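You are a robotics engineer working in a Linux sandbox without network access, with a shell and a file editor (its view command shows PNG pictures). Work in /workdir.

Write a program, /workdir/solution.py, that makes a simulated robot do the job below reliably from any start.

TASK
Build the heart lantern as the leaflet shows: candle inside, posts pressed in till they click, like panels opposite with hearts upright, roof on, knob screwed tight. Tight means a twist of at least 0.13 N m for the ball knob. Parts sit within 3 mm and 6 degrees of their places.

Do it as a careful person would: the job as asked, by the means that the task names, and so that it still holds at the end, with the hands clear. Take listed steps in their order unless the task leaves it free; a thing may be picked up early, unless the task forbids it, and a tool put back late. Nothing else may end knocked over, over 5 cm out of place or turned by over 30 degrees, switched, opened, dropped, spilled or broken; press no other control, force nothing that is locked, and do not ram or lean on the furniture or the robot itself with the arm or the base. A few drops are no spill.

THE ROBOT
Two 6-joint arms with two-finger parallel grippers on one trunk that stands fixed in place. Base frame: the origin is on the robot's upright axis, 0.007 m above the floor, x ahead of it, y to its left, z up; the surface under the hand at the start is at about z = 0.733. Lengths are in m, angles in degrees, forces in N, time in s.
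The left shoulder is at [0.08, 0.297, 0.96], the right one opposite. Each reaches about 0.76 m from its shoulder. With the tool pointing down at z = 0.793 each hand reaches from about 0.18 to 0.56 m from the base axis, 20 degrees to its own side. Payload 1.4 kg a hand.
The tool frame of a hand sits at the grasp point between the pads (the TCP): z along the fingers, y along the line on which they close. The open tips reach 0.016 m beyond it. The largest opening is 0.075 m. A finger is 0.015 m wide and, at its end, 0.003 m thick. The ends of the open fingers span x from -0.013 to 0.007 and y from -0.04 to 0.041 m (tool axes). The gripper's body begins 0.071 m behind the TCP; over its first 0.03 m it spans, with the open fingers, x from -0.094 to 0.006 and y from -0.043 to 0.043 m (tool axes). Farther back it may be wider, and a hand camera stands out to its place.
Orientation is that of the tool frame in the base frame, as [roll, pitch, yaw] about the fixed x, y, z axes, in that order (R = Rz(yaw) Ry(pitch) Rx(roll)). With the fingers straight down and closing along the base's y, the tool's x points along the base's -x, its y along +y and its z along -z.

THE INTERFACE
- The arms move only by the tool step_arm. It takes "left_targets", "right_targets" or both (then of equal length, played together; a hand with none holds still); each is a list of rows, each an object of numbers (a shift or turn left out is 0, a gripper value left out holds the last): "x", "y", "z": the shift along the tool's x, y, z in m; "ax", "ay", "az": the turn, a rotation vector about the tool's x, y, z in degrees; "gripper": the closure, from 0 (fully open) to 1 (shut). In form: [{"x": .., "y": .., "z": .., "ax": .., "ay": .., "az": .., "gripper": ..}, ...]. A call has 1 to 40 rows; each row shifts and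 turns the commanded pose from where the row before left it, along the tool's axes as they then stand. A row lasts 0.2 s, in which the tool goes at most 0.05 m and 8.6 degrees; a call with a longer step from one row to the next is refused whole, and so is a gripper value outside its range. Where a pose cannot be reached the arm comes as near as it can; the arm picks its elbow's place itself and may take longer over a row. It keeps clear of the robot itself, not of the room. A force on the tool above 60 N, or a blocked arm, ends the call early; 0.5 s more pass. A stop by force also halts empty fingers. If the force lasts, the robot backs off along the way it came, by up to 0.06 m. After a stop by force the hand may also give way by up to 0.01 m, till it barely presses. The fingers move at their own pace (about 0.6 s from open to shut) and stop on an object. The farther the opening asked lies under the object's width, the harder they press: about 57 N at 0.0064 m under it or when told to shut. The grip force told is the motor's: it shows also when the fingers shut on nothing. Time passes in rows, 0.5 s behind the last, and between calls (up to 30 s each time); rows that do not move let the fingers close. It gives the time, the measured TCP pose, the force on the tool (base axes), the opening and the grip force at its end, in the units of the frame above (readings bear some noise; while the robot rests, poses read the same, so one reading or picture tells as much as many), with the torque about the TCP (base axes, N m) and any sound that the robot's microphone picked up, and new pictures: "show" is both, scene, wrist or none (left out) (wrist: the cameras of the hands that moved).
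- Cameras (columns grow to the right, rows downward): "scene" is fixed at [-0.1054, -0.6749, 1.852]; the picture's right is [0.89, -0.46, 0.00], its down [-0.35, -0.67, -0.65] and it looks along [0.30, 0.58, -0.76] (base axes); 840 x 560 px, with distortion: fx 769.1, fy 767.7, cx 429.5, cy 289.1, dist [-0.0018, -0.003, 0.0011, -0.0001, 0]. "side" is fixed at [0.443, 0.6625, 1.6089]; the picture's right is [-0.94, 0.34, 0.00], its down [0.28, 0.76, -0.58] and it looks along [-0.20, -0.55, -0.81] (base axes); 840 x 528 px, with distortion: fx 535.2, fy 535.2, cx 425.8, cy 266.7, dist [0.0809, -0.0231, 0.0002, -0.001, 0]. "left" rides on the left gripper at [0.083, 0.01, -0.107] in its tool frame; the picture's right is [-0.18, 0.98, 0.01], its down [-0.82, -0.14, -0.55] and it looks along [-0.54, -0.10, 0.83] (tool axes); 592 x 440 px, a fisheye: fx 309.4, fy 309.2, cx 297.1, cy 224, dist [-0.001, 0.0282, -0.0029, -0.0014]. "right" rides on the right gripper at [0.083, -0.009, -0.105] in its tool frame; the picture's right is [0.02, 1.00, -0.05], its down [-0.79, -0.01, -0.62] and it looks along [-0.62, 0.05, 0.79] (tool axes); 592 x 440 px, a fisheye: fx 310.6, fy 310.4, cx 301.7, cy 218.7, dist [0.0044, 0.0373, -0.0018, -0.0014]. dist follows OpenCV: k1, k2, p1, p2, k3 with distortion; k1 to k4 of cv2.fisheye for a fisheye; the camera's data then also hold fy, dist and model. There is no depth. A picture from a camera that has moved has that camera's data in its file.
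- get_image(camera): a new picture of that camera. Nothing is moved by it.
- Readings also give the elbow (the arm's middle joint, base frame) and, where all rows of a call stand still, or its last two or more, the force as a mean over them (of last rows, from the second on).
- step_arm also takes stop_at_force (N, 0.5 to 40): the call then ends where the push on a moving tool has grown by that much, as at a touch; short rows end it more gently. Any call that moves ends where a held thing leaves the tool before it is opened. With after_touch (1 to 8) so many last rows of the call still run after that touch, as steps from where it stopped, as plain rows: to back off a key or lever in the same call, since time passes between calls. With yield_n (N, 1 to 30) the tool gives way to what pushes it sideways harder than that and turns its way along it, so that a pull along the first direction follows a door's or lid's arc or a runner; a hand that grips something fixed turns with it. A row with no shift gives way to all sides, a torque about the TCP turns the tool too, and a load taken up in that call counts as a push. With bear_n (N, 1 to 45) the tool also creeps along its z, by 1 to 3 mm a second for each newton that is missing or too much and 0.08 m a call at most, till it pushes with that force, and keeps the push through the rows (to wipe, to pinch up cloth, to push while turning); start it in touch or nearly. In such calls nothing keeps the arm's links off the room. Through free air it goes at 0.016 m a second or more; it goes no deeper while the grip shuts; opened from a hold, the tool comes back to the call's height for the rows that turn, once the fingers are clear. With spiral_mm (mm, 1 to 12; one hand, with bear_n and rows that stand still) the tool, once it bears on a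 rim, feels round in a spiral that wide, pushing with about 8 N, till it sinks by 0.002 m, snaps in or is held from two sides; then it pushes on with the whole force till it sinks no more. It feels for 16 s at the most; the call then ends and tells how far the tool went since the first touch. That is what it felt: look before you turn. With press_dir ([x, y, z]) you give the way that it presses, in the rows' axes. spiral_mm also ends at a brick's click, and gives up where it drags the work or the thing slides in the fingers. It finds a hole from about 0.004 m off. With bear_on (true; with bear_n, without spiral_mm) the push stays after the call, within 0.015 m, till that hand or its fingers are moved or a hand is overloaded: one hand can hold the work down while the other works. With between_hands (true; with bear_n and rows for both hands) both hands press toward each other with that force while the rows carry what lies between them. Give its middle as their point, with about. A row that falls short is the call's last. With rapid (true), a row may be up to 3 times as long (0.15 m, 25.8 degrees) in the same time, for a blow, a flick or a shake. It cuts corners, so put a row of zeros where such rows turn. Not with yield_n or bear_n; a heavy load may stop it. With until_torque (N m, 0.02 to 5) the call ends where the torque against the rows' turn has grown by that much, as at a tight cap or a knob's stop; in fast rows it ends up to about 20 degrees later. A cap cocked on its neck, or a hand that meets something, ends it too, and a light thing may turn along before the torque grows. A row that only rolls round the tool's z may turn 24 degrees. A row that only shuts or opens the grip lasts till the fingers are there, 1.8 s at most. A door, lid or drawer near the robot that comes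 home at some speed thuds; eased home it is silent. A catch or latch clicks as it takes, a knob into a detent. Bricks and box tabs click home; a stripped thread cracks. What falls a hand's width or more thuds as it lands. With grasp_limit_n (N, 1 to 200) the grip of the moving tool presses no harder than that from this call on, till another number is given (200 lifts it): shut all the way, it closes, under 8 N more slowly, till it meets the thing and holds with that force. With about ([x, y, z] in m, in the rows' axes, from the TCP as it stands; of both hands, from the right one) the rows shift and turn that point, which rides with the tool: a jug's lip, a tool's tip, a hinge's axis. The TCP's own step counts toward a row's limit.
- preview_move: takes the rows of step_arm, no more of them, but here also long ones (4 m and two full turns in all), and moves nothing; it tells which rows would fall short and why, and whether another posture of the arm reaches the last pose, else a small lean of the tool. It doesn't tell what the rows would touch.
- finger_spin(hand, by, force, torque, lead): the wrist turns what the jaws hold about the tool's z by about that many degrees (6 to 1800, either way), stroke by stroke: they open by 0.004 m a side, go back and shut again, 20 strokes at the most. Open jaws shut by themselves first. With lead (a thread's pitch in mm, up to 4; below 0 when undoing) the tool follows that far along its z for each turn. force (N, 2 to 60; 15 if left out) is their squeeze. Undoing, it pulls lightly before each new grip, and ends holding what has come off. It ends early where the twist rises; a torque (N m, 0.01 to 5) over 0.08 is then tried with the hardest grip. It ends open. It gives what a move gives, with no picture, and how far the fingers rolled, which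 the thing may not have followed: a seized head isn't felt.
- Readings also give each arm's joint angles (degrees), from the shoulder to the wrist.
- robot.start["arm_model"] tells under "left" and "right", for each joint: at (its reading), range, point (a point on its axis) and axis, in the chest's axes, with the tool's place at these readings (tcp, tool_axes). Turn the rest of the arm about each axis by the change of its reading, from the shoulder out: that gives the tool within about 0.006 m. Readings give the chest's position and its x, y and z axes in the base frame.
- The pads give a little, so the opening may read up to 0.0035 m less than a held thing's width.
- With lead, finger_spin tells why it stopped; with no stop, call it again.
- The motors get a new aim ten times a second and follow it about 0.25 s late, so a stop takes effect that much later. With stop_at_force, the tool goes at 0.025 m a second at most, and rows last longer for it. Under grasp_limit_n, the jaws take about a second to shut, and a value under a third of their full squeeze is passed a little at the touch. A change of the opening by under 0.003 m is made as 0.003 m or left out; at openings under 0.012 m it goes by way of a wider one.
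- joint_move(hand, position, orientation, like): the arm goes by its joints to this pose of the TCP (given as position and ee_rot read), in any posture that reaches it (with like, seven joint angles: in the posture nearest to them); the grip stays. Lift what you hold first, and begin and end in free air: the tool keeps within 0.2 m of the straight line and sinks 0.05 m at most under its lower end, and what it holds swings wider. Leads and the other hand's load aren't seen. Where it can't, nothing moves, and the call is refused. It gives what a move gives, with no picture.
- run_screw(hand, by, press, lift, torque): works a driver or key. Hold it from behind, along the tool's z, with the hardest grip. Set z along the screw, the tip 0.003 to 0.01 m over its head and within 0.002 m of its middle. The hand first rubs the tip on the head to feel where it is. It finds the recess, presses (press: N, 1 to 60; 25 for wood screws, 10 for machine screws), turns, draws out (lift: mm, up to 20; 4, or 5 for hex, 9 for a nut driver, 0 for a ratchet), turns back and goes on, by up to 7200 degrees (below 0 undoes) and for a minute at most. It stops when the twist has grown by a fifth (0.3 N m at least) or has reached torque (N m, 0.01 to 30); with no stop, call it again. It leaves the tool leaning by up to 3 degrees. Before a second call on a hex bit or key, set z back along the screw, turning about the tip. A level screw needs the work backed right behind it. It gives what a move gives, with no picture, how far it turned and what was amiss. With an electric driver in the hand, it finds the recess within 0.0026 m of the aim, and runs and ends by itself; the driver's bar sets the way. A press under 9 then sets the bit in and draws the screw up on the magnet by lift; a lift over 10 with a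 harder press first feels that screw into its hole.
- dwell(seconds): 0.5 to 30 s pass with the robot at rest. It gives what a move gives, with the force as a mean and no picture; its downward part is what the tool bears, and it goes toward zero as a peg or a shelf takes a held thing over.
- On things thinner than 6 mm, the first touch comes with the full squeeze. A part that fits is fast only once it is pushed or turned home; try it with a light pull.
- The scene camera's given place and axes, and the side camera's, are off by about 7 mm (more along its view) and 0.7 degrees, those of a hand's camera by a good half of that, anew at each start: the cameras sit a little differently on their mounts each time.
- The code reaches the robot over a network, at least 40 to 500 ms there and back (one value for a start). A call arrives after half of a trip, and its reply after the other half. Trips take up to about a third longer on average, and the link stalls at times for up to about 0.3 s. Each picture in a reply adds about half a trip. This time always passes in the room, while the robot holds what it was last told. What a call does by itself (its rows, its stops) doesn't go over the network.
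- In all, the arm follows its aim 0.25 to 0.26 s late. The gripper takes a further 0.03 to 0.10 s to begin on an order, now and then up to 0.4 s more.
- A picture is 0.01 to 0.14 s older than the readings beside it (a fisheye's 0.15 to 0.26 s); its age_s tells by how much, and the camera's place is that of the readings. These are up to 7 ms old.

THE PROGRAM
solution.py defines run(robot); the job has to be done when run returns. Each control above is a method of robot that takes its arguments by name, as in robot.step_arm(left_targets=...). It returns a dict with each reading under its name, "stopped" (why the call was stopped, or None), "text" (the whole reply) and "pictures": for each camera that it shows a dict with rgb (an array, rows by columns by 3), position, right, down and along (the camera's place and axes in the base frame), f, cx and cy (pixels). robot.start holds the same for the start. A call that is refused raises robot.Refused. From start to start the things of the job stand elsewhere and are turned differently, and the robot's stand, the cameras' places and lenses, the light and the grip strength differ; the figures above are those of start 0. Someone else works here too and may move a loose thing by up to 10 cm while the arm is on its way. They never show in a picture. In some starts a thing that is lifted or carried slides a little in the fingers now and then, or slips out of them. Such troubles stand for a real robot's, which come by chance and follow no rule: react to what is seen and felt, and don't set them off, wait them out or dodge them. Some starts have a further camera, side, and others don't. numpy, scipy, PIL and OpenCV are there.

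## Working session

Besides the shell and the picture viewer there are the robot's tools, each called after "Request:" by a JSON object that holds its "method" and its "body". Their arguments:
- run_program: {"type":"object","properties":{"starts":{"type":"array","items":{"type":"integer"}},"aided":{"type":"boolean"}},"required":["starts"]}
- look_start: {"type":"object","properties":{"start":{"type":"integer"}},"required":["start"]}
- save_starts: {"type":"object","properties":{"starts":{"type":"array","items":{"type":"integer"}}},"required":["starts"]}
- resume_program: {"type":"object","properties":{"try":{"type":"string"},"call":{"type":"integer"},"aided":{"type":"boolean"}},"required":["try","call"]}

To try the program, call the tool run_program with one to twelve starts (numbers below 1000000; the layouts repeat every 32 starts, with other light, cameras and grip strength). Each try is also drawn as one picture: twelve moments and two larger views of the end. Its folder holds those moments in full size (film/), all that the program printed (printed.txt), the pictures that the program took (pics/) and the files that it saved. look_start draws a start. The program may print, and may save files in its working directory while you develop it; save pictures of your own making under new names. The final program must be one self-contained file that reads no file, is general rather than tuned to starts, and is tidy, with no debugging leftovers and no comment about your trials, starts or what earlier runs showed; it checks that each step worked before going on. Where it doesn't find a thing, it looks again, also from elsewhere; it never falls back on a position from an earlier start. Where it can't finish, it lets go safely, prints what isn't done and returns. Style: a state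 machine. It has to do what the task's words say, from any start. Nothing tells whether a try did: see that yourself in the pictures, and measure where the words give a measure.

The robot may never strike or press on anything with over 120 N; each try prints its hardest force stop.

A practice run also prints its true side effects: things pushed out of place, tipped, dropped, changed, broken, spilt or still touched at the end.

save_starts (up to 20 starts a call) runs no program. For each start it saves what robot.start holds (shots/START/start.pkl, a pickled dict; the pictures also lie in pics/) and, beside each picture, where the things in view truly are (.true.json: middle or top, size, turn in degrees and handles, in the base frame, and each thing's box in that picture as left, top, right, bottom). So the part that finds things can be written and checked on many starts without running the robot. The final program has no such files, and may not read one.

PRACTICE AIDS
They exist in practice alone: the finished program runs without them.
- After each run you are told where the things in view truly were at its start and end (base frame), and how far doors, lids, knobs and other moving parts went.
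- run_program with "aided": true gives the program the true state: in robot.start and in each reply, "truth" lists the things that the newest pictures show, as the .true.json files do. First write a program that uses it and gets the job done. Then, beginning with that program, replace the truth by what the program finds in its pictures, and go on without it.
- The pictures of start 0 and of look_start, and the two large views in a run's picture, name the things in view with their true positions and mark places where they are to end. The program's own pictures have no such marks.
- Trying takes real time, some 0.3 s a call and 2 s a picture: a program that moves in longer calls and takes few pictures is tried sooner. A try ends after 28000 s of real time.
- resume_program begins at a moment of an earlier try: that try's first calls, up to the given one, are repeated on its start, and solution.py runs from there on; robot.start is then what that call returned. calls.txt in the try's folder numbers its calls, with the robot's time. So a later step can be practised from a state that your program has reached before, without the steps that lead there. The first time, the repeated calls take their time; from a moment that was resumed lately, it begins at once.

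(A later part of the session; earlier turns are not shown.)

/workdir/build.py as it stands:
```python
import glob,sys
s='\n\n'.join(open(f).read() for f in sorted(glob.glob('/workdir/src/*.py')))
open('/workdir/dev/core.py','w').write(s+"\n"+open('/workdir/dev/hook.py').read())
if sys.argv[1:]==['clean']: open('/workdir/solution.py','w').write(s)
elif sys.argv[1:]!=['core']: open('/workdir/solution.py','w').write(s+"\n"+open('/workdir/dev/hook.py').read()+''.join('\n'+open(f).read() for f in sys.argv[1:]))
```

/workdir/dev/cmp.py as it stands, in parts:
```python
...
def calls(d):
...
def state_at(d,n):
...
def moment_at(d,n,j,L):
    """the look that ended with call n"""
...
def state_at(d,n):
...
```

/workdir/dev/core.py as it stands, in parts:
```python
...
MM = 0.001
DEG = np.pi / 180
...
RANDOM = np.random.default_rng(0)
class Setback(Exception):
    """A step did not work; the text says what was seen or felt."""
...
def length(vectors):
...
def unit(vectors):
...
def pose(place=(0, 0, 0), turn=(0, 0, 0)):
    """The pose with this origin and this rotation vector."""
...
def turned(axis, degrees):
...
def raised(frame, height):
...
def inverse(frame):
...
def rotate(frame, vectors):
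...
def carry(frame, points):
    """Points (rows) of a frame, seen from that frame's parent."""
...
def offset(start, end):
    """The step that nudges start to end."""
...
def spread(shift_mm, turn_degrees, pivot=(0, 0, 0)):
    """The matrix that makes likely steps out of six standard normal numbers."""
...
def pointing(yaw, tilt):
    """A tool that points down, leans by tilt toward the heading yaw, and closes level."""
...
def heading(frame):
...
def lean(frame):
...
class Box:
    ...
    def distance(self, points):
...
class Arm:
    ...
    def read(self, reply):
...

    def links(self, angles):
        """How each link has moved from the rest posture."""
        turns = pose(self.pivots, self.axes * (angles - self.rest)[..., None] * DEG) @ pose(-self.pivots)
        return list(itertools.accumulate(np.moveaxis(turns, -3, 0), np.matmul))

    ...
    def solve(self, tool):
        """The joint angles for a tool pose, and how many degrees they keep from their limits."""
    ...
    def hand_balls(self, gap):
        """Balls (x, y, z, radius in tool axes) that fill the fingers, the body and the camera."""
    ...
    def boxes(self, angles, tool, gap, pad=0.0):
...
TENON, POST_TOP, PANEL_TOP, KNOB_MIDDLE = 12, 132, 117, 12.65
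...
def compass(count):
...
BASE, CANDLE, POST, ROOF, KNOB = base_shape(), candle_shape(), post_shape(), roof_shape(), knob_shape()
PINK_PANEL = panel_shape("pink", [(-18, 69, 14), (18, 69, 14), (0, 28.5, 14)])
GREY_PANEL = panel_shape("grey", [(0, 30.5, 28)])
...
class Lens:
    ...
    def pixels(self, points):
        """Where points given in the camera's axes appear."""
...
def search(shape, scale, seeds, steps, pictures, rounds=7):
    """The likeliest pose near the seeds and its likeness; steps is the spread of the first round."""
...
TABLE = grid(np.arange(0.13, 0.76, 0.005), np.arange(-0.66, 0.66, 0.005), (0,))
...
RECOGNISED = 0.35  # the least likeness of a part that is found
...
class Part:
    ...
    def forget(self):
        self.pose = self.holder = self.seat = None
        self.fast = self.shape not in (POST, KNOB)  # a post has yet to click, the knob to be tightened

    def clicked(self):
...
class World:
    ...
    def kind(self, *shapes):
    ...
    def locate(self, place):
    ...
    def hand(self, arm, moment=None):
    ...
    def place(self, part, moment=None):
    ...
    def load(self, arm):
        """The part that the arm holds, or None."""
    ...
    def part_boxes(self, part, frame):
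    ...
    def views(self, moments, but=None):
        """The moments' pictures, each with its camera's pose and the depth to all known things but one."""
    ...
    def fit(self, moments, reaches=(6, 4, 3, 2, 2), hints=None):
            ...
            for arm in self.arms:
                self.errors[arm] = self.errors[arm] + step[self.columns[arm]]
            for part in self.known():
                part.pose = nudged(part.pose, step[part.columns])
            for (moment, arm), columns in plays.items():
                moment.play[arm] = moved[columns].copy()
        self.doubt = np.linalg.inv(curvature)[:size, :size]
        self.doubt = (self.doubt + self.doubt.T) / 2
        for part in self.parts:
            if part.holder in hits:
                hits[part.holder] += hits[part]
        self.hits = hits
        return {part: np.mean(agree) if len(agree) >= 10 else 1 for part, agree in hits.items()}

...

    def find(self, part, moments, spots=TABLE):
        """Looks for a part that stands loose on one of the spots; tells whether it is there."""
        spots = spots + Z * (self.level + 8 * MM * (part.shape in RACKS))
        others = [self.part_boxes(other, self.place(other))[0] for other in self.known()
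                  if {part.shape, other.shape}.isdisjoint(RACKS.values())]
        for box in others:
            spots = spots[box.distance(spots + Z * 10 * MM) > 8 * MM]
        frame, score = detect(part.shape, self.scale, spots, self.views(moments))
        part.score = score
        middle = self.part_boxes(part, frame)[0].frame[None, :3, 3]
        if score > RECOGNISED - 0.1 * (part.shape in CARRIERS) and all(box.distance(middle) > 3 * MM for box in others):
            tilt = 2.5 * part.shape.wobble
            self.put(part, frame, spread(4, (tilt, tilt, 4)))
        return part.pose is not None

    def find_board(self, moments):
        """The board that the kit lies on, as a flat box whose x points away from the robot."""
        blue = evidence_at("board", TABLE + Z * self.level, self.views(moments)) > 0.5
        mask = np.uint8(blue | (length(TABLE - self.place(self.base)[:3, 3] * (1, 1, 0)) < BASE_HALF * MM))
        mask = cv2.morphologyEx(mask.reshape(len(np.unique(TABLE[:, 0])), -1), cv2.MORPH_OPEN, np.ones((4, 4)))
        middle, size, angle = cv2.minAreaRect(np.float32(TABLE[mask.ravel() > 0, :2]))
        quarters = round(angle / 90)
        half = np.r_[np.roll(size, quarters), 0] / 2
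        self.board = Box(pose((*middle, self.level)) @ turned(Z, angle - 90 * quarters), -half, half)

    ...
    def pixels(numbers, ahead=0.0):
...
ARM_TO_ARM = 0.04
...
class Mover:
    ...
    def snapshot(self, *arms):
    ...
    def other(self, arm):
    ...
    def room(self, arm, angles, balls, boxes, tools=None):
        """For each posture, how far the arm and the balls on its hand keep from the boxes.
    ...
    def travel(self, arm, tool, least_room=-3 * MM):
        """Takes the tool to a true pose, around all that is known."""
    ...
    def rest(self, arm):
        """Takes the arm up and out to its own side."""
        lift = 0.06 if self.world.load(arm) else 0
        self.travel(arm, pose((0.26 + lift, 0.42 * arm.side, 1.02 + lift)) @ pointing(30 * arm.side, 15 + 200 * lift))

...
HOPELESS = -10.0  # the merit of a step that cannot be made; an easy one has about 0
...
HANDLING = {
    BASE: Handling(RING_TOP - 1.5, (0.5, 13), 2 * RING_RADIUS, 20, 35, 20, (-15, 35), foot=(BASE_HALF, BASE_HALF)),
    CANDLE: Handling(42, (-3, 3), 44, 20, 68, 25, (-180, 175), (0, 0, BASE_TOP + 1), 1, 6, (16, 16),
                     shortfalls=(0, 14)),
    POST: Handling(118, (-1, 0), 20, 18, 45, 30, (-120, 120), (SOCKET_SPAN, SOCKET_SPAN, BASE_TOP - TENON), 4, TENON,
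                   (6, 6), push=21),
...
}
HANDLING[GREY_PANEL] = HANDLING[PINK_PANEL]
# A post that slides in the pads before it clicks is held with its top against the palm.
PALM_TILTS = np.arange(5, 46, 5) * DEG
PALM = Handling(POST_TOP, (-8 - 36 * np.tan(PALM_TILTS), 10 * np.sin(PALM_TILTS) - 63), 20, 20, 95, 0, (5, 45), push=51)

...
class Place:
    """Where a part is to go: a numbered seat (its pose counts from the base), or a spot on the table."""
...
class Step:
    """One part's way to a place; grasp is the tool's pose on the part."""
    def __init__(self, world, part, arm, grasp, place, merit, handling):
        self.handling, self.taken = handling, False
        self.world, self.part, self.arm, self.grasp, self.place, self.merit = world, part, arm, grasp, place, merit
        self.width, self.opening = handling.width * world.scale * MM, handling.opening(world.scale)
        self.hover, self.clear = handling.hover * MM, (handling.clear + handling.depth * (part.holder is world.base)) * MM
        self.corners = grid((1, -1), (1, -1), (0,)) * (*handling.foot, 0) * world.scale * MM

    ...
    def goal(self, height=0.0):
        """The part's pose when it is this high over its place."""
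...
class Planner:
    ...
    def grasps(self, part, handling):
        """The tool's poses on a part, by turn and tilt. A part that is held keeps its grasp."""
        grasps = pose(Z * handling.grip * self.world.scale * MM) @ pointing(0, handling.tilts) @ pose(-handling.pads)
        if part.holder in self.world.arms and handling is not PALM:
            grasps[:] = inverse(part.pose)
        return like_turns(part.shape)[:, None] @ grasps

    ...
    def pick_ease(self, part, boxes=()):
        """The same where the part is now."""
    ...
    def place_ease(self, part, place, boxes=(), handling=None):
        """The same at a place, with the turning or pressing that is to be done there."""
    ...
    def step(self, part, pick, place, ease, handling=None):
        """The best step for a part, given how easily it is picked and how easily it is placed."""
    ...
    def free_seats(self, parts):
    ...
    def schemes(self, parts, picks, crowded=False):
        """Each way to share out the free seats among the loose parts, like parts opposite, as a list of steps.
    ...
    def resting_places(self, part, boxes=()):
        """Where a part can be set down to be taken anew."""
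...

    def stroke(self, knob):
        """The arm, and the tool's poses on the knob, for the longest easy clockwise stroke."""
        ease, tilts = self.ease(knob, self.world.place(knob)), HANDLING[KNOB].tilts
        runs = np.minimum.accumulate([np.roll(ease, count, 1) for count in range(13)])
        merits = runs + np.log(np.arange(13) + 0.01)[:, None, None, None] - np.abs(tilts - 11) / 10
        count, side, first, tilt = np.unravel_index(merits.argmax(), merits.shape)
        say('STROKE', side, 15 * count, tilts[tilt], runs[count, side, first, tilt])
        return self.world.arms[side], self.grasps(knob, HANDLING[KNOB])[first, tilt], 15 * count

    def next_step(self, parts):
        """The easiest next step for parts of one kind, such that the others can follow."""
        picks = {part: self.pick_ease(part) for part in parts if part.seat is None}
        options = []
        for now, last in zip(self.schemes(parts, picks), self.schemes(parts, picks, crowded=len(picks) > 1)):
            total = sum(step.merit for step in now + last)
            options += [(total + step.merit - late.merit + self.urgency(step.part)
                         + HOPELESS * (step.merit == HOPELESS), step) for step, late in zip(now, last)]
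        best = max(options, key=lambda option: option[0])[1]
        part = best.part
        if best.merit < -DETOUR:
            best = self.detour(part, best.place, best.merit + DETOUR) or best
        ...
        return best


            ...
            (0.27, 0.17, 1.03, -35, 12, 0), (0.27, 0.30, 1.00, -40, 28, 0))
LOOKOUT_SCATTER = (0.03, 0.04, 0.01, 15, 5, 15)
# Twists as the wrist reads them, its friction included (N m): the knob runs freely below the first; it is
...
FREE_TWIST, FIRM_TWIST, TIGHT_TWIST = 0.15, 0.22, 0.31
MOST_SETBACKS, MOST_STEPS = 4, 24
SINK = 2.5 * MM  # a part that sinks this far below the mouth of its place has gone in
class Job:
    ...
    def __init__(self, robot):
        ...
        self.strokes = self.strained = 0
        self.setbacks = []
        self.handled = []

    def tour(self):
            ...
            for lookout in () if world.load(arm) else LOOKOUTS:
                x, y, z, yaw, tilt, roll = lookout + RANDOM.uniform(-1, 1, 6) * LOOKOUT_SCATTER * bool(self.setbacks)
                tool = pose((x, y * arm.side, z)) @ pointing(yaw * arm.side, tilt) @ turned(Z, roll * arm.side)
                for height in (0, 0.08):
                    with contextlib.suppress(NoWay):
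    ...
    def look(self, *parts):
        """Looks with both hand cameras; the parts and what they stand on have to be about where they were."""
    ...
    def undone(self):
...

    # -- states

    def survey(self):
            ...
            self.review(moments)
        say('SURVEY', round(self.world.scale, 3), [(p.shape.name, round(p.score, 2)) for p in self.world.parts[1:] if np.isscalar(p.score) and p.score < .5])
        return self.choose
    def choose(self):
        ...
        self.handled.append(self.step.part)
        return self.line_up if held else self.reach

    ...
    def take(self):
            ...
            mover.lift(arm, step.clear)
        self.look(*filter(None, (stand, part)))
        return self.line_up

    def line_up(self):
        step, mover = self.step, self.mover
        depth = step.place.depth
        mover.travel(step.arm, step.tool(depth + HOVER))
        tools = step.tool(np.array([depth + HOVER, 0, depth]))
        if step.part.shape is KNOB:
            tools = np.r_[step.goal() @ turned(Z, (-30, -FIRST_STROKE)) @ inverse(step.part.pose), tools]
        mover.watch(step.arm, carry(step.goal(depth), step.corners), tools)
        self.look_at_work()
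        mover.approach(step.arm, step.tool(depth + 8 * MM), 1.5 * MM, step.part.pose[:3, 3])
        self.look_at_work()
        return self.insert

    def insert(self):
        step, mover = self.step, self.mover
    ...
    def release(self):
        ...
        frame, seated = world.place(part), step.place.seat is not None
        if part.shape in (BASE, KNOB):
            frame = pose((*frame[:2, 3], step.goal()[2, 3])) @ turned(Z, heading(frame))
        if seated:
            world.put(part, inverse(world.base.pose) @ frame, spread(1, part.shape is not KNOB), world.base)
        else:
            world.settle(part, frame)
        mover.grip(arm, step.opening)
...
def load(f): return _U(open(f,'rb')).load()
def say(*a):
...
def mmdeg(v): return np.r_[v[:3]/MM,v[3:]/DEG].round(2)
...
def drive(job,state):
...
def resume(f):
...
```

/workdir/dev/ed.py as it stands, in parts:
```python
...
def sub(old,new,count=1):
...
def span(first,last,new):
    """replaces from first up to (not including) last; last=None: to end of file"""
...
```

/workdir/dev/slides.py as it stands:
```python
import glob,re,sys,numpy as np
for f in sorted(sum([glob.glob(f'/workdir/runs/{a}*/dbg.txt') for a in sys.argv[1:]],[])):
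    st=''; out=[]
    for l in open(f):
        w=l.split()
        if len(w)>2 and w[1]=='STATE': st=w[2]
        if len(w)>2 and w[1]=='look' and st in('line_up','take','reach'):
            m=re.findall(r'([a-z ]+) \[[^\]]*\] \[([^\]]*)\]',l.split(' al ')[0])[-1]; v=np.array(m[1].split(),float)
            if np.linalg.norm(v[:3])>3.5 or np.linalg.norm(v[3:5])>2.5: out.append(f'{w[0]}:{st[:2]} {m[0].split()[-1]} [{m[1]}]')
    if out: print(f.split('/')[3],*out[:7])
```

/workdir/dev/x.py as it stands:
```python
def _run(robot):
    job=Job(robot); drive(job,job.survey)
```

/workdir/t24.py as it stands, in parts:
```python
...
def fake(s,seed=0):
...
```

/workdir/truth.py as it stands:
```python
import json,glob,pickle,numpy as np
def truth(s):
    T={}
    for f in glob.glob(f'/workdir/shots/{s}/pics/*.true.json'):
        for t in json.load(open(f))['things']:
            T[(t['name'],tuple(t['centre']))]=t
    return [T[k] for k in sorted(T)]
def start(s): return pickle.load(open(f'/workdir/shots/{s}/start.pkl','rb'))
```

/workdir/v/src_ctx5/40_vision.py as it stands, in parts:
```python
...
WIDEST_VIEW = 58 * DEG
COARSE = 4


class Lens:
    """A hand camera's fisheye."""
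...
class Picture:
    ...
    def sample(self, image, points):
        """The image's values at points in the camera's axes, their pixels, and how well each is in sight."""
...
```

```bash
cd /workdir && export OMP_NUM_THREADS=1 OPENBLAS_NUM_THREADS=1; cat >> src/40_vision.py <<'E'


def hole_votes(scale, frame, picture):
    """For each of WAYS from the knob's middle: how clearly the picture shows its dark hole there, or else that it is not."""
    local = inverse(picture.camera) @ frame @ pose(Z * KNOB_MIDDLE * scale * MM) @ WAYS
    marks = (np.r_[compass(4) * 1.8, compass(8) * 6] - Z * KNOB_MIDDLE) * scale * MM
    tint, _, seen = picture.sample(picture.tint, np.float32(carry(local, marks)))
    red = tint[..., 0] + tint[..., 2]
    contrast = np.sort(red[:, 4:])[:, 1] - red[:, :4].mean(1)
    facing = local[:, :3, 2] @ unit(local[0, :3, 3])
    return seen.min(1) * np.clip(4 * facing - 1.2, 0, 1) * (np.clip(contrast, 0, 0.8) - 0.15)
E
cat > /tmp/e.py <<'E'
from ed import *
sub('''COARSE = 4
''','''COARSE = 4
# Turns that spread the knob's axis evenly over all directions, the upright one first.
WAYS = turned(Z, np.arange(3000) * 137.508) @ turned(Y, np.arccos(np.linspace(1, -1, 3000)) / DEG)
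''')
E
PYTHONPATH=dev python3 /tmp/e.py; python3 build.py core; cat > t31.py <<'E'
import sys; sys.path.insert(0,'/workdir/dev')
from crop import *
for d in sorted(glob.glob('runs/033_*')):
    ns=[int(l.split()[0]) for l in open(d+'/dbg.txt') if ' look ' in l and 'knob' in l and 'roof' not in l][:6]; L=calls(d); out=[]
    for n in ns:
        j=state_at(d,n); w=j.world; m=moment_at(d,n,j,L); p=w.kind(KNOB)[0]
        for pic in w.views([m],but=p):
            v=hole_votes(w.scale,w.place(p,m),pic); k=v.argmax()
            if (v!=0).any(): out.append(f'{v[v!=0].max():.2f}'+(f'@{n}{pic.arm.name[0]}({lean(WAYS[k]):.0f},{heading(WAYS[k]@turned(Y,-lean(WAYS[k]))):.0f})' if v[k]>0.01 else ''))
    print(d[-4:],*out)
E
python3 t31.py
```

```text
1008 -0.00 -0.00 0.05@636l(123,6) -0.00 -0.00 -0.00 -0.00 0.06@651l(145,-136) -0.00 0.12@660l(140,-94) -0.00
1009 -0.00 -0.00 -0.00 -0.01 0.00 -0.01 0.01@514r(115,160) -0.00 -0.00
1010 -0.00 0.13@513r(128,77) 0.04@518r(127,89) -0.00 -0.00 -0.00 0.15@536r(155,100)
1011 -0.00 -0.00 -0.00 0.02@444l(110,-141) -0.00 0.02@448l(140,24) -0.00 -0.00 -0.00
1012 -0.00 -0.00 -0.00 0.06@617l(145,139) -0.00 0.17@621l(138,133) -0.00 0.18@626l(145,139) -0.00
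1013 -0.00 -0.00 -0.00 -0.00 0.03@594l(117,45) -0.00 0.11@604l(147,-88) -0.00 0.14@609l(144,-91) -0.00
1014 -0.00 -0.00 -0.00 0.02@455l(116,82) 0.01@461l(116,82) -0.00 -0.00
1015 0.65@478r(171,-44) 0.41@484r(176,-4) 0.53@489r(176,-4) -0.00 0.34@494r(158,43) 0.09@498l(173,114) 0.41@498r(169,74) 0.16@503l(169,159) 0.43@503r(169,74)
1016 0.18@543r(68,50) 0.10@550r(134,-47) 0.14@555r(130,80) -0.00 0.12@565r(136,86) -0.00 0.08@570r(155,48)
1017 -0.00 -0.00 -0.00 -0.00 -0.00 -0.00 -0.00 -0.00 -0.00 0.22@467r(155,100)
1018
1019 -0.00 -0.00 -0.00 0.01 0.02@458l(140,161) 0.00 -0.00
```

```bash
cd /workdir && export OMP_NUM_THREADS=1 OPENBLAS_NUM_THREADS=1 && cat > t32.py <<'E'
from t24 import *
j=fake(23,0); w=j.world; mv=j.mover
print(j.arms[0].limits.T,j.arms[1].limits.T)
def ev(ball,hs,wt,show=False):
    sc=[]
    for arm in j.arms:
        o=mv.other(arm); P=lambda a,x,y,z,yaw,tilt,roll: pose((x,y*a.side,z))@pointing(yaw*a.side,tilt)@turned(Z,roll*a.side)
        W=P(o,*wt); qo,mo=o.solve(W); cam=W@o.mount; bx=o.boxes(qo,W,.075,ARM_TO_ARM)
        for h in hs:
            T=P(arm,*ball,*h); q,m=arm.solve(T); room=mv.room(arm,q[None],np.r_[arm.hand_balls(.03),[(0,0,.008,.016)]],bx,T[None])[0]
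            c=(inverse(cam)@T)[:3,3]; d=unit((inverse(T)@cam)[:3,3])
            if show: print(arm.name,h,'m',m.round(),mo.round(),'room',round(room*1000),'px',o.lens.pixels(c).round(),'dist',round(length(c),3),'dir',d,q.round(),qo.round())
for ball,hs,wt in [((.40,.05,1.13),[(-85,85,0),(-35,85,90),(-35,85,-90)],(.39,.15,1.14,-45,55,0))]:
    ev(ball,hs,wt,True)
E
python3 t32.py
```

```text
[[-148.  -88.    2.  -88.    2. -118.]
 [ 173.  118.  175.   88.  178.  118.]] [[-148.  -88.    2.  -88.    2. -118.]
 [ 173.  118.  175.   88.  178.  118.]]
left (-85, 85, 0) m 19.0 40.0 room 30 px [443. 210.] dist 0.315 dir [-0.09 -0.38  0.92] [ 15.  -1. 109.  -4.  21. -13.] [ 16. -11.  91.  48.  67. -18.]
left (-35, 85, 90) m 25.0 40.0 room 30 px [443. 210.] dist 0.315 dir [-0.95  0.04  0.3 ] [ 47. -17. 135. -23. 102. -89.] [ 16. -11.  91.  48.  67. -18.]
left (-35, 85, -90) m 25.0 40.0 room 30 px [443. 210.] dist 0.315 dir [ 0.95 -0.04  0.3 ] [ 27. -18. 135. -23.  82.  89.] [ 16. -11.  91.  48.  67. -18.]
right (-85, 85, 0) m 19.0 40.0 room 30 px [185. 191.] dist 0.32 dir [-0.08  0.4   0.91] [ 15.  -1. 109.  -4.  21. -13.] [ 16. -11.  91.  48.  67. -18.]
right (-35, 85, 90) m 25.0 40.0 room 30 px [185. 191.] dist 0.32 dir [-0.96 -0.02  0.28] [ 47. -17. 135. -23. 102. -89.] [ 16. -11.  91.  48.  67. -18.]
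right (-35, 85, -90) m 25.0 40.0 room 30 px [185. 191.] dist 0.32 dir [0.96 0.02 0.28] [ 27. -18. 135. -23.  82.  89.] [ 16. -11.  91.  48.  67. -18.]
```

```bash
cd /workdir && export OMP_NUM_THREADS=1 OPENBLAS_NUM_THREADS=1 && python3 - <<'E'
import t24; from t24 import *
src=open('t32.py').read().split('for ball,hs')[0].replace('print(j.arms[0].limits.T,j.arms[1].limits.T)',''); exec(src)
rng=np.random.default_rng(0); arm,o=j.arms; res=[]
P=lambda a,x,y,z,yaw,tilt,roll: pose((x,y*a.side,z))@pointing(yaw*a.side,tilt)@turned(Z,roll*a.side)
for k in range(40000):
    ball=(rng.uniform((.36,-.05,1.14),(.5,.12,1.18))).round(2); wt=np.r_[rng.uniform((.3,0,1.12),(.5,.2,1.24)).round(2),5*rng.integers(-16,-4),5*rng.integers(9,17),0]
    W=P(o,*wt); cam=W@o.mount; c=carry(inverse(cam),ball[None])[0]
    if not .15<length(c)<.24 or c[2]<.87*length(c) or c[1]>-.05*length(c): continue
    qo,mo=o.solve(W)
    if mo<15: continue
    y0=5*rng.integers(-20,-14); hs=[(y0,85,0),(y0+40,85,90),(y0+40,85,-90)]
    T=np.array([P(arm,*ball,*h) for h in hs]); q,m=arm.solve(T)
    if m.min()<15: continue
    room=mv.room(arm,q,np.r_[arm.hand_balls(.03),[(0,0,.008,.016)]],o.boxes(qo,W,.075,ARM_TO_ARM),T).min()
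    d=unit((inverse(T[0])@cam)[:3,3])
    if room>.02: res.append((length(c)/.1+np.arccos(d[2])/DEG/25,tuple(ball),hs,tuple(wt)))
res.sort(key=lambda r:r[0])
for r in res[:3]: print(np.array(r[1]),r[2][0][0],np.array(r[3]))
ev(*res[0][1:],True)
E
```

```text
[0.43 0.01 1.14] -90 [  0.43   0.08   1.2  -80.    80.     0.  ]
[0.41 0.02 1.14] -80 [  0.46   0.09   1.17 -80.    80.     0.  ]
[0.41 0.01 1.17] -90 [  0.4    0.09   1.23 -80.    80.     0.  ]
left (np.int64(-90), 85, 0) m 18.0 21.0 room 30 px [340.  75.] dist 0.206 dir [-0.08 -0.04  1.  ] [ 19.  10.  94.   1.  20. -14.] [ 11.   5.  79.  31.  23. -24.]
left (np.int64(-50), 85, 90) m 27.0 21.0 room 26 px [340.  75.] dist 0.206 dir [-0.67  0.06  0.74] [ 40.  -9. 126. -22.  80. -91.] [ 11.   5.  79.  31.  23. -24.]
left (np.int64(-50), 85, -90) m 30.0 21.0 room 30 px [340.  75.] dist 0.206 dir [ 0.67 -0.06  0.74] [ 24.  -3. 121. -22.  65.  88.] [ 11.   5.  79.  31.  23. -24.]
right (np.int64(-90), 85, 0) m 18.0 21.0 room 30 px [286.  69.] dist 0.212 dir [-0.05  0.07  1.  ] [ 19.  10.  94.   1.  20. -14.] [ 11.   5.  79.  32.  23. -24.]
right (np.int64(-50), 85, 90) m 27.0 21.0 room 26 px [286.  69.] dist 0.212 dir [-0.69 -0.03  0.72] [ 40.  -9. 126. -22.  80. -91.] [ 11.   5.  79.  32.  23. -24.]
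right (np.int64(-50), 85, -90) m 30.0 21.0 room 30 px [286.  69.] dist 0.212 dir [0.69 0.03 0.72] [ 24.  -3. 121. -22.  65.  88.] [ 11.   5.  79.  32.  23. -24.]
```

```bash
cd /workdir && export OMP_NUM_THREADS=1 OPENBLAS_NUM_THREADS=1 && cat > /tmp/e.py <<'E'
from ed import *
sub("np.sort(red[:, 4:])[:, 1] - red","red[:, 4:].min(1) - red")
sub("(np.clip(contrast, 0, 0.8) - 0.15)","(np.clip(contrast, 0, 0.8) - 0.1)")
sub('''        self.pose = self.holder = self.seat = None
''','''        self.pose = self.holder = self.seat = None
        self.axis = Z  # the ball knob looks the same however it has rolled; this is its axis within its pose
''')
sub('''    def find_board(self''','''    def find_hole(self, knob, moments):
        """Takes the held knob's axis from where its hole is seen, or else from where it may be hidden."""
        votes = 0.01 * WAYS[:, :3, 2] @ knob.axis
        for moment in moments:
            for picture in self.views([moment], but=knob):
                frame, score = search(KNOB, self.scale, self.place(knob, moment)[None], spread(3, 0), [picture])
                votes += hole_votes(self.scale, frame, picture) * (score > RECOGNISED)
                say('   ball', picture.arm.name, round(score, 2), mmdeg(offset(self.place(knob, moment), frame))[:3], hole_votes(self.scale, frame, picture).max().round(2))
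        say('HOLE', knob.axis, WAYS[votes.argmax(), :3, 2], lean(WAYS[votes.argmax()]).round(), votes.max().round(2))
        knob.axis = WAYS[votes.argmax(), :3, 2]

    def find_board(self''')
sub('''HANDLING[GREY_PANEL] = HANDLING[PINK_PANEL]
''','''HANDLING[GREY_PANEL] = HANDLING[PINK_PANEL]
# A knob that has rolled is set down with the hand leaning otherwise than when it was taken.
ROLLING = copy.copy(HANDLING[KNOB])
''')
sub("and handling is not PALM:\n            grasps[:]","and handling is HANDLING[part.shape]:\n            grasps[:]")
sub("self.handling, self.taken = handling, False","self.handling, self.taken = handling, part.holder is arm")
sub('''    def stroke(self, knob):''','''    def righting_step(self, knob):
        """A step that sets a rolled knob down with its hole turned as far toward the table as the hand can lean."""
        pick, grasps, holds = self.pick_ease(knob), self.grasps(knob, HANDLING[KNOB]), self.grasps(knob, ROLLING)
        leans = np.arccos(np.clip(knob.axis @ grasps[..., :3, :3] @ holds[0, :, 2, :3].T, -1, 1)) / DEG
        steps = []
        for place in self.resting_places(knob):
            ease = self.place_ease(knob, place, handling=ROLLING)
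            merits = pick[..., None] + ease.max(1)[:, None, None] - leans / 30 + 10 * np.mean(ease > -1) - 1
            side, turn, first, last = np.unravel_index(merits.argmax(), merits.shape)
            frame = raised(place.frame, MM) @ holds[ease[side, :, last].argmax(), last] @ inverse(grasps[turn, first])
            steps.append(Step(self.world, knob, self.world.arms[side], grasps[turn, first], Place(frame), merits.max(),
                              HANDLING[KNOB]))
        best = max(steps, key=lambda step: step.merit, default=None)
        if best is None or best.merit <= HOPELESS:
            raise Setback("no arm can turn the knob upright")
        say('RIGHTING', best.arm.name, best.goal()[:2, 3], 'tilt', round(180 - lean(best.grasp)), round(180 - lean(best.goal() @ best.grasp)), rotate(best.goal(), knob.axis), round(best.merit, 2))
        return best

    def stroke(self, knob):''')
span('''        picks = {part: self.pick_ease(part) for part in parts if part.seat is None}''','''            total = sum(step.merit for step in now''','''        if parts[0].axis[2] < np.cos(15 * DEG):
            return self.righting_step(*parts)
        world, options = self.world, []
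        picks = late_picks = {part: self.pick_ease(part) for part in parts if part.seat is None}
        if len(picks) > 1:
            boxes = [box for place in self.free_seats(parts) for box in world.part_boxes(parts[0], world.locate(place))]
            late_picks = {part: picks[part] if part.holder is world.base else self.pick_ease(part, boxes) for part in picks}
        for now, last in zip(self.schemes(parts, picks), self.schemes(parts, late_picks, crowded=len(picks) > 1)):
''')
sub('''LOOKOUT_SCATTER =''','''# How the left hand holds the knob up to be looked at, and from where it looks at it in the other hand.
SHOWINGS = ((0.43, 0.01, 1.15, -38, 85, 90), (0.43, 0.01, 1.15, -90, 85, 0), (0.43, 0.01, 1.15, -38, 85, -90))
ONLOOK = (0.43, 0.09, 1.18, -80, 75, 0)
LOOKOUT_SCATTER =''')
sub('''                x, y, z, yaw, tilt, roll = lookout + RANDOM.uniform(-1, 1, 6) * LOOKOUT_SCATTER * bool(self.setbacks)
                tool = pose((x, y * arm.side, z)) @ pointing(yaw * arm.side, tilt) @ turned(Z, roll * arm.side)
''','''                tool = arm.stance(*(lookout + RANDOM.uniform(-1, 1, 6) * LOOKOUT_SCATTER * bool(self.setbacks)))
''')
sub('''    def links(self, angles):''','''    def stance(self, x, y, z, yaw, tilt, roll):
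        """A tool pose that is given for the left arm and mirrored for the right one."""
        return pose((x, y * self.side, z)) @ pointing(yaw * self.side, tilt) @ turned(Z, roll * self.side)

    def links(self, angles):''')
sub("pose((0.26 + lift, 0.42 * arm.side, 1.02 + lift)) @ pointing(30 * arm.side, 15 + 200 * lift))","arm.stance(0.26 + lift, 0.42, 1.02 + lift, 30, 15 + 200 * lift, 0))")
sub('''        self.setbacks = []
''','''        self.knob_rolled = False
        self.setbacks = []
''')
sub('''    # -- states
''','''    def onward(self):
        """The state that goes on with a part in the hand."""
        return self.show_knob if self.knob_rolled and self.undone() == self.world.kind(KNOB) else self.line_up

    # -- states
''')
sub('''        say('SURVEY',''','''        knob, = world.kind(KNOB)
        if self.setbacks or knob.pose is None or world.board.distance(knob.pose[None, :3, 3]) > 4 * MM:
            self.knob_rolled = True
        say('SURVEY',''')
sub("return self.line_up if held else self.reach","return self.onward() if held else self.reach")
sub('''        self.look(*filter(None, (stand, part)))
        return self.line_up
''','''        self.look(*filter(None, (stand, part)))
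        return self.onward()

    def show_knob(self):
        """Turns a knob that may have rolled before the other hand's camera, to see where its hole is."""
        mover, arm, knob, moments = self.mover, self.step.arm, self.step.part, []
        other = mover.other(arm)
        for showing in SHOWINGS:
            mover.travel(arm, arm.stance(*showing))
            if not moments:
                mover.travel(other, other.stance(*ONLOOK))
            moments.append(mover.snapshot(*self.arms))
        mover.rest(other)
        self.world.find_hole(knob, moments)
        self.step = self.planner.next_step([knob])
        return self.line_up
''')
sub('''        if part.shape in (BASE, KNOB):
            frame = pose((*frame[:2, 3], step.goal()[2, 3])) @ turned(Z, heading(frame))
''','''        if part.shape in (BASE, KNOB):
            axis, middle = rotate(frame, part.axis), pose(Z * KNOB_MIDDLE * world.scale * MM)
            frame = (pose((*(frame @ middle)[:2, 3], (step.goal() @ middle)[2, 3])) @ inverse(middle)
                     @ turned(Z, heading(frame)))
            part.axis = axis @ frame[:3, :3] if axis[2] < np.cos(25 * DEG) else Z
''')
sub('''        for part in self.parts:
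            if part.pose is None and not self.find(part, moments, near):
                self.find(part, moments)
''','''        for spots, part in itertools.product((near, TABLE), self.parts):
            if part.pose is None:
                self.find(part, moments, spots)
''')
sub('''    def find(self, part, moments, spots=TABLE):
        """Looks for a part that stands loose on one of the spots; tells whether it is there."""''','''    def find(self, part, moments, spots):
        """Looks for a part that stands loose on one of the spots."""''')
sub('''(tilt, tilt, 4)))
        return part.pose is not None
''','''(tilt, tilt, 4)))
''')
sub("MOST_SETBACKS, MOST_STEPS = 4, 24","MOST_SETBACKS, MOST_STEPS = 4, 36")
E
PYTHONPATH=dev python3 /tmp/e.py; cat > dev/x5.py <<'E'
def _run(robot):
    job=resume('/workdir/runs/033_start1015/st/473_choose.pkl'); job.knob_rolled=True
    for p in job.world.parts: p.axis=Z
    drive(job,job.choose)
E
python3 build.py dev/x5.py; python3 - <<'E'
import sys; sys.path.insert(0,'/workdir/dev')
from cmp import *
j=load('/workdir/runs/033_start1015/st/489_line_up.pkl'); w=j.world; k=w.kind(KNOB)[0]; k.axis=-Z
t=time.time(); j.planner.next_step([k]); print(time.time()-t)
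j=load('/workdir/runs/033_start1018/st/86_choose.pkl'.replace('86','086')); w=j.world
for p in w.parts: p.axis=Z
s=j.planner.next_step(w.kind(POST)); print(w.place(s.part)[:3,3])
E
```

```text
RIGHTING right [ 0.51 -0.01] tilt 25 35 [-0.22  0.84 -0.5 ] -4.94
0.1906893253326416
PLAN post left seat 3 tilt 50 -0.34
[0.61 0.03 0.75]
```

Request:
{"method": "resume_program", "body": {"try": "033_start1015", "call": 473}}

```text
start 1015: the program ran to its end; ended at 1622 s after 469 calls; force stops 0; side effects: none; picture: runs/034_start1015/film.png
truly, at the start (base frame, m): lantern base middle [0.482, -0.082, 0.77], turned 7.0 degrees; flameless candle middle [0.537, 0.105, 0.796], turned 130.0 degrees; lantern panel middle [0.466, 0.27, 0.822], turned -16.0 degrees; lantern panel middle [0.457, 0.237, 0.822], turned 165.0 degrees; lantern panel middle [0.421, 0.107, 0.822], turned 165.0 degrees; lantern panel middle [0.436, 0.161, 0.822], turned 164.0 degrees; lantern roof middle [0.318, -0.374, 0.791], turned 77.0 degrees; lantern post middle [0.522, -0.398, 0.831], turned -77.0 degrees; lantern post middle [0.508, -0.338, 0.831], turned -161.0 degrees; lantern post middle [0.495, -0.278, 0.831], turned -167.0 degrees; lantern post middle [0.481, -0.218, 0.831], turned -71.0 degrees; ball knob middle [0.633, -0.303, 0.759], turned 22.0 degrees; post rack middle [0.501, -0.308, 0.765], turned 103.0 degrees; panel rack middle [0.443, 0.189, 0.769], turned 74.0 degrees; lantern project board middle [0.417, -0.051, 0.75], turned -91.0 degrees
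truly, at the end (base frame, m): lantern base middle [0.334, -0.047, 0.77], turned 0.0 degrees; flameless candle middle [0.334, -0.047, 0.821], turned 176.0 degrees; lantern panel middle [0.385, -0.047, 0.839], turned -90.0 degrees; lantern panel middle [0.334, -0.099, 0.839], turned -180.0 degrees; lantern panel middle [0.334, 0.005, 0.839], turned -180.0 degrees; lantern panel middle [0.283, -0.046, 0.839], turned 90.0 degrees; lantern roof middle [0.334, -0.047, 0.929], turned -1.0 degrees; lantern post middle [0.386, -0.098, 0.834], turned -90.0 degrees; lantern post middle [0.283, -0.098, 0.834], turned -180.0 degrees; lantern post middle [0.283, 0.004, 0.834], turned -90.0 degrees; lantern post middle [0.385, 0.004, 0.834], turned -90.0 degrees; ball knob middle [0.334, -0.047, 0.97], turned 147.0 degrees; post rack middle [0.501, -0.308, 0.765], turned 103.0 degrees; panel rack middle [0.443, 0.188, 0.769], turned 74.0 degrees
```

```bash
cd /workdir; grep -E "HOLE|RIGHTING|PLAN|ball|REACH|NOWAY|PECK|STROKE" runs/034_start1015/dbg.txt | cut -c1-110 | awk '/ball/{printf "%s %s %s; ", $3,$4,$NF; next}{print}'
```

```text
473 PLAN knob right seat 0 tilt 25 -0.17
left 0.72 -0.0; right 0.67 0.21; left 0.69 -0.0; right 0.37 0.19; left 0.69 -0.0; right 0.68 0.14; 503 HOLE [0 0 1.] [0.02 0.03 -1.] 178.0 0.48
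503 RIGHTING right [0.51 -0.01] tilt 25 35 [-0.2 0.83 -0.53] -5.0
522 RIGHTING left [0.29 0.28] tilt 50 35 [-0.15 -0.69 0.71] -1.98
left 0.76 -0.0; right 0.7 0.55; left 0.56 -0.0; right 0.6 -0.0; left 0.77 -0.0; right 0.64 -0.0; 553 HOLE [-0.76 -0.38 -0.53] [-0.54 -0.3 -0.79] 142.0 0.55
553 RIGHTING left [0.29 0.28] tilt 50 35 [-0.38 -0.8 0.46] -2.53
571 RIGHTING left [0.29 0.28] tilt 35 25 [0.03 -0.08 1.] -0.51
left 0.68 -0.0; right 0.73 0.7; left 0.56 -0.0; right 0.63 0.7; left 0.72 -0.0; right 0.64 -0.0; 600 HOLE [-0.83 -0.3 0.46] [-0.63 -0.6 0.5] 60.0 1.38
600 RIGHTING left [0.29 0.28] tilt 35 20 [0.18 -0.37 0.91] -1.16
619 PLAN knob right seat 0 tilt 45 -0.26
left 0.74 -0.0; right 0.68 -0.0; left 0.7 0.7; right 0.36 -0.0; left 0.7 0.7; right 0.7 -0.0; 652 HOLE [0 0 1.] [0.1 0.04 0.99] 6.0 1.41
652 PLAN knob right seat 0 tilt 45 -0.0
662    PECK [0.2 -0.6 -5.2 -0.4 0 0.4]
672 STROKE 1 120 15.0 -0.3526781606157912
```

```bash
cd /workdir && python3 build.py dev/x.py
```

```text
(no output)
```

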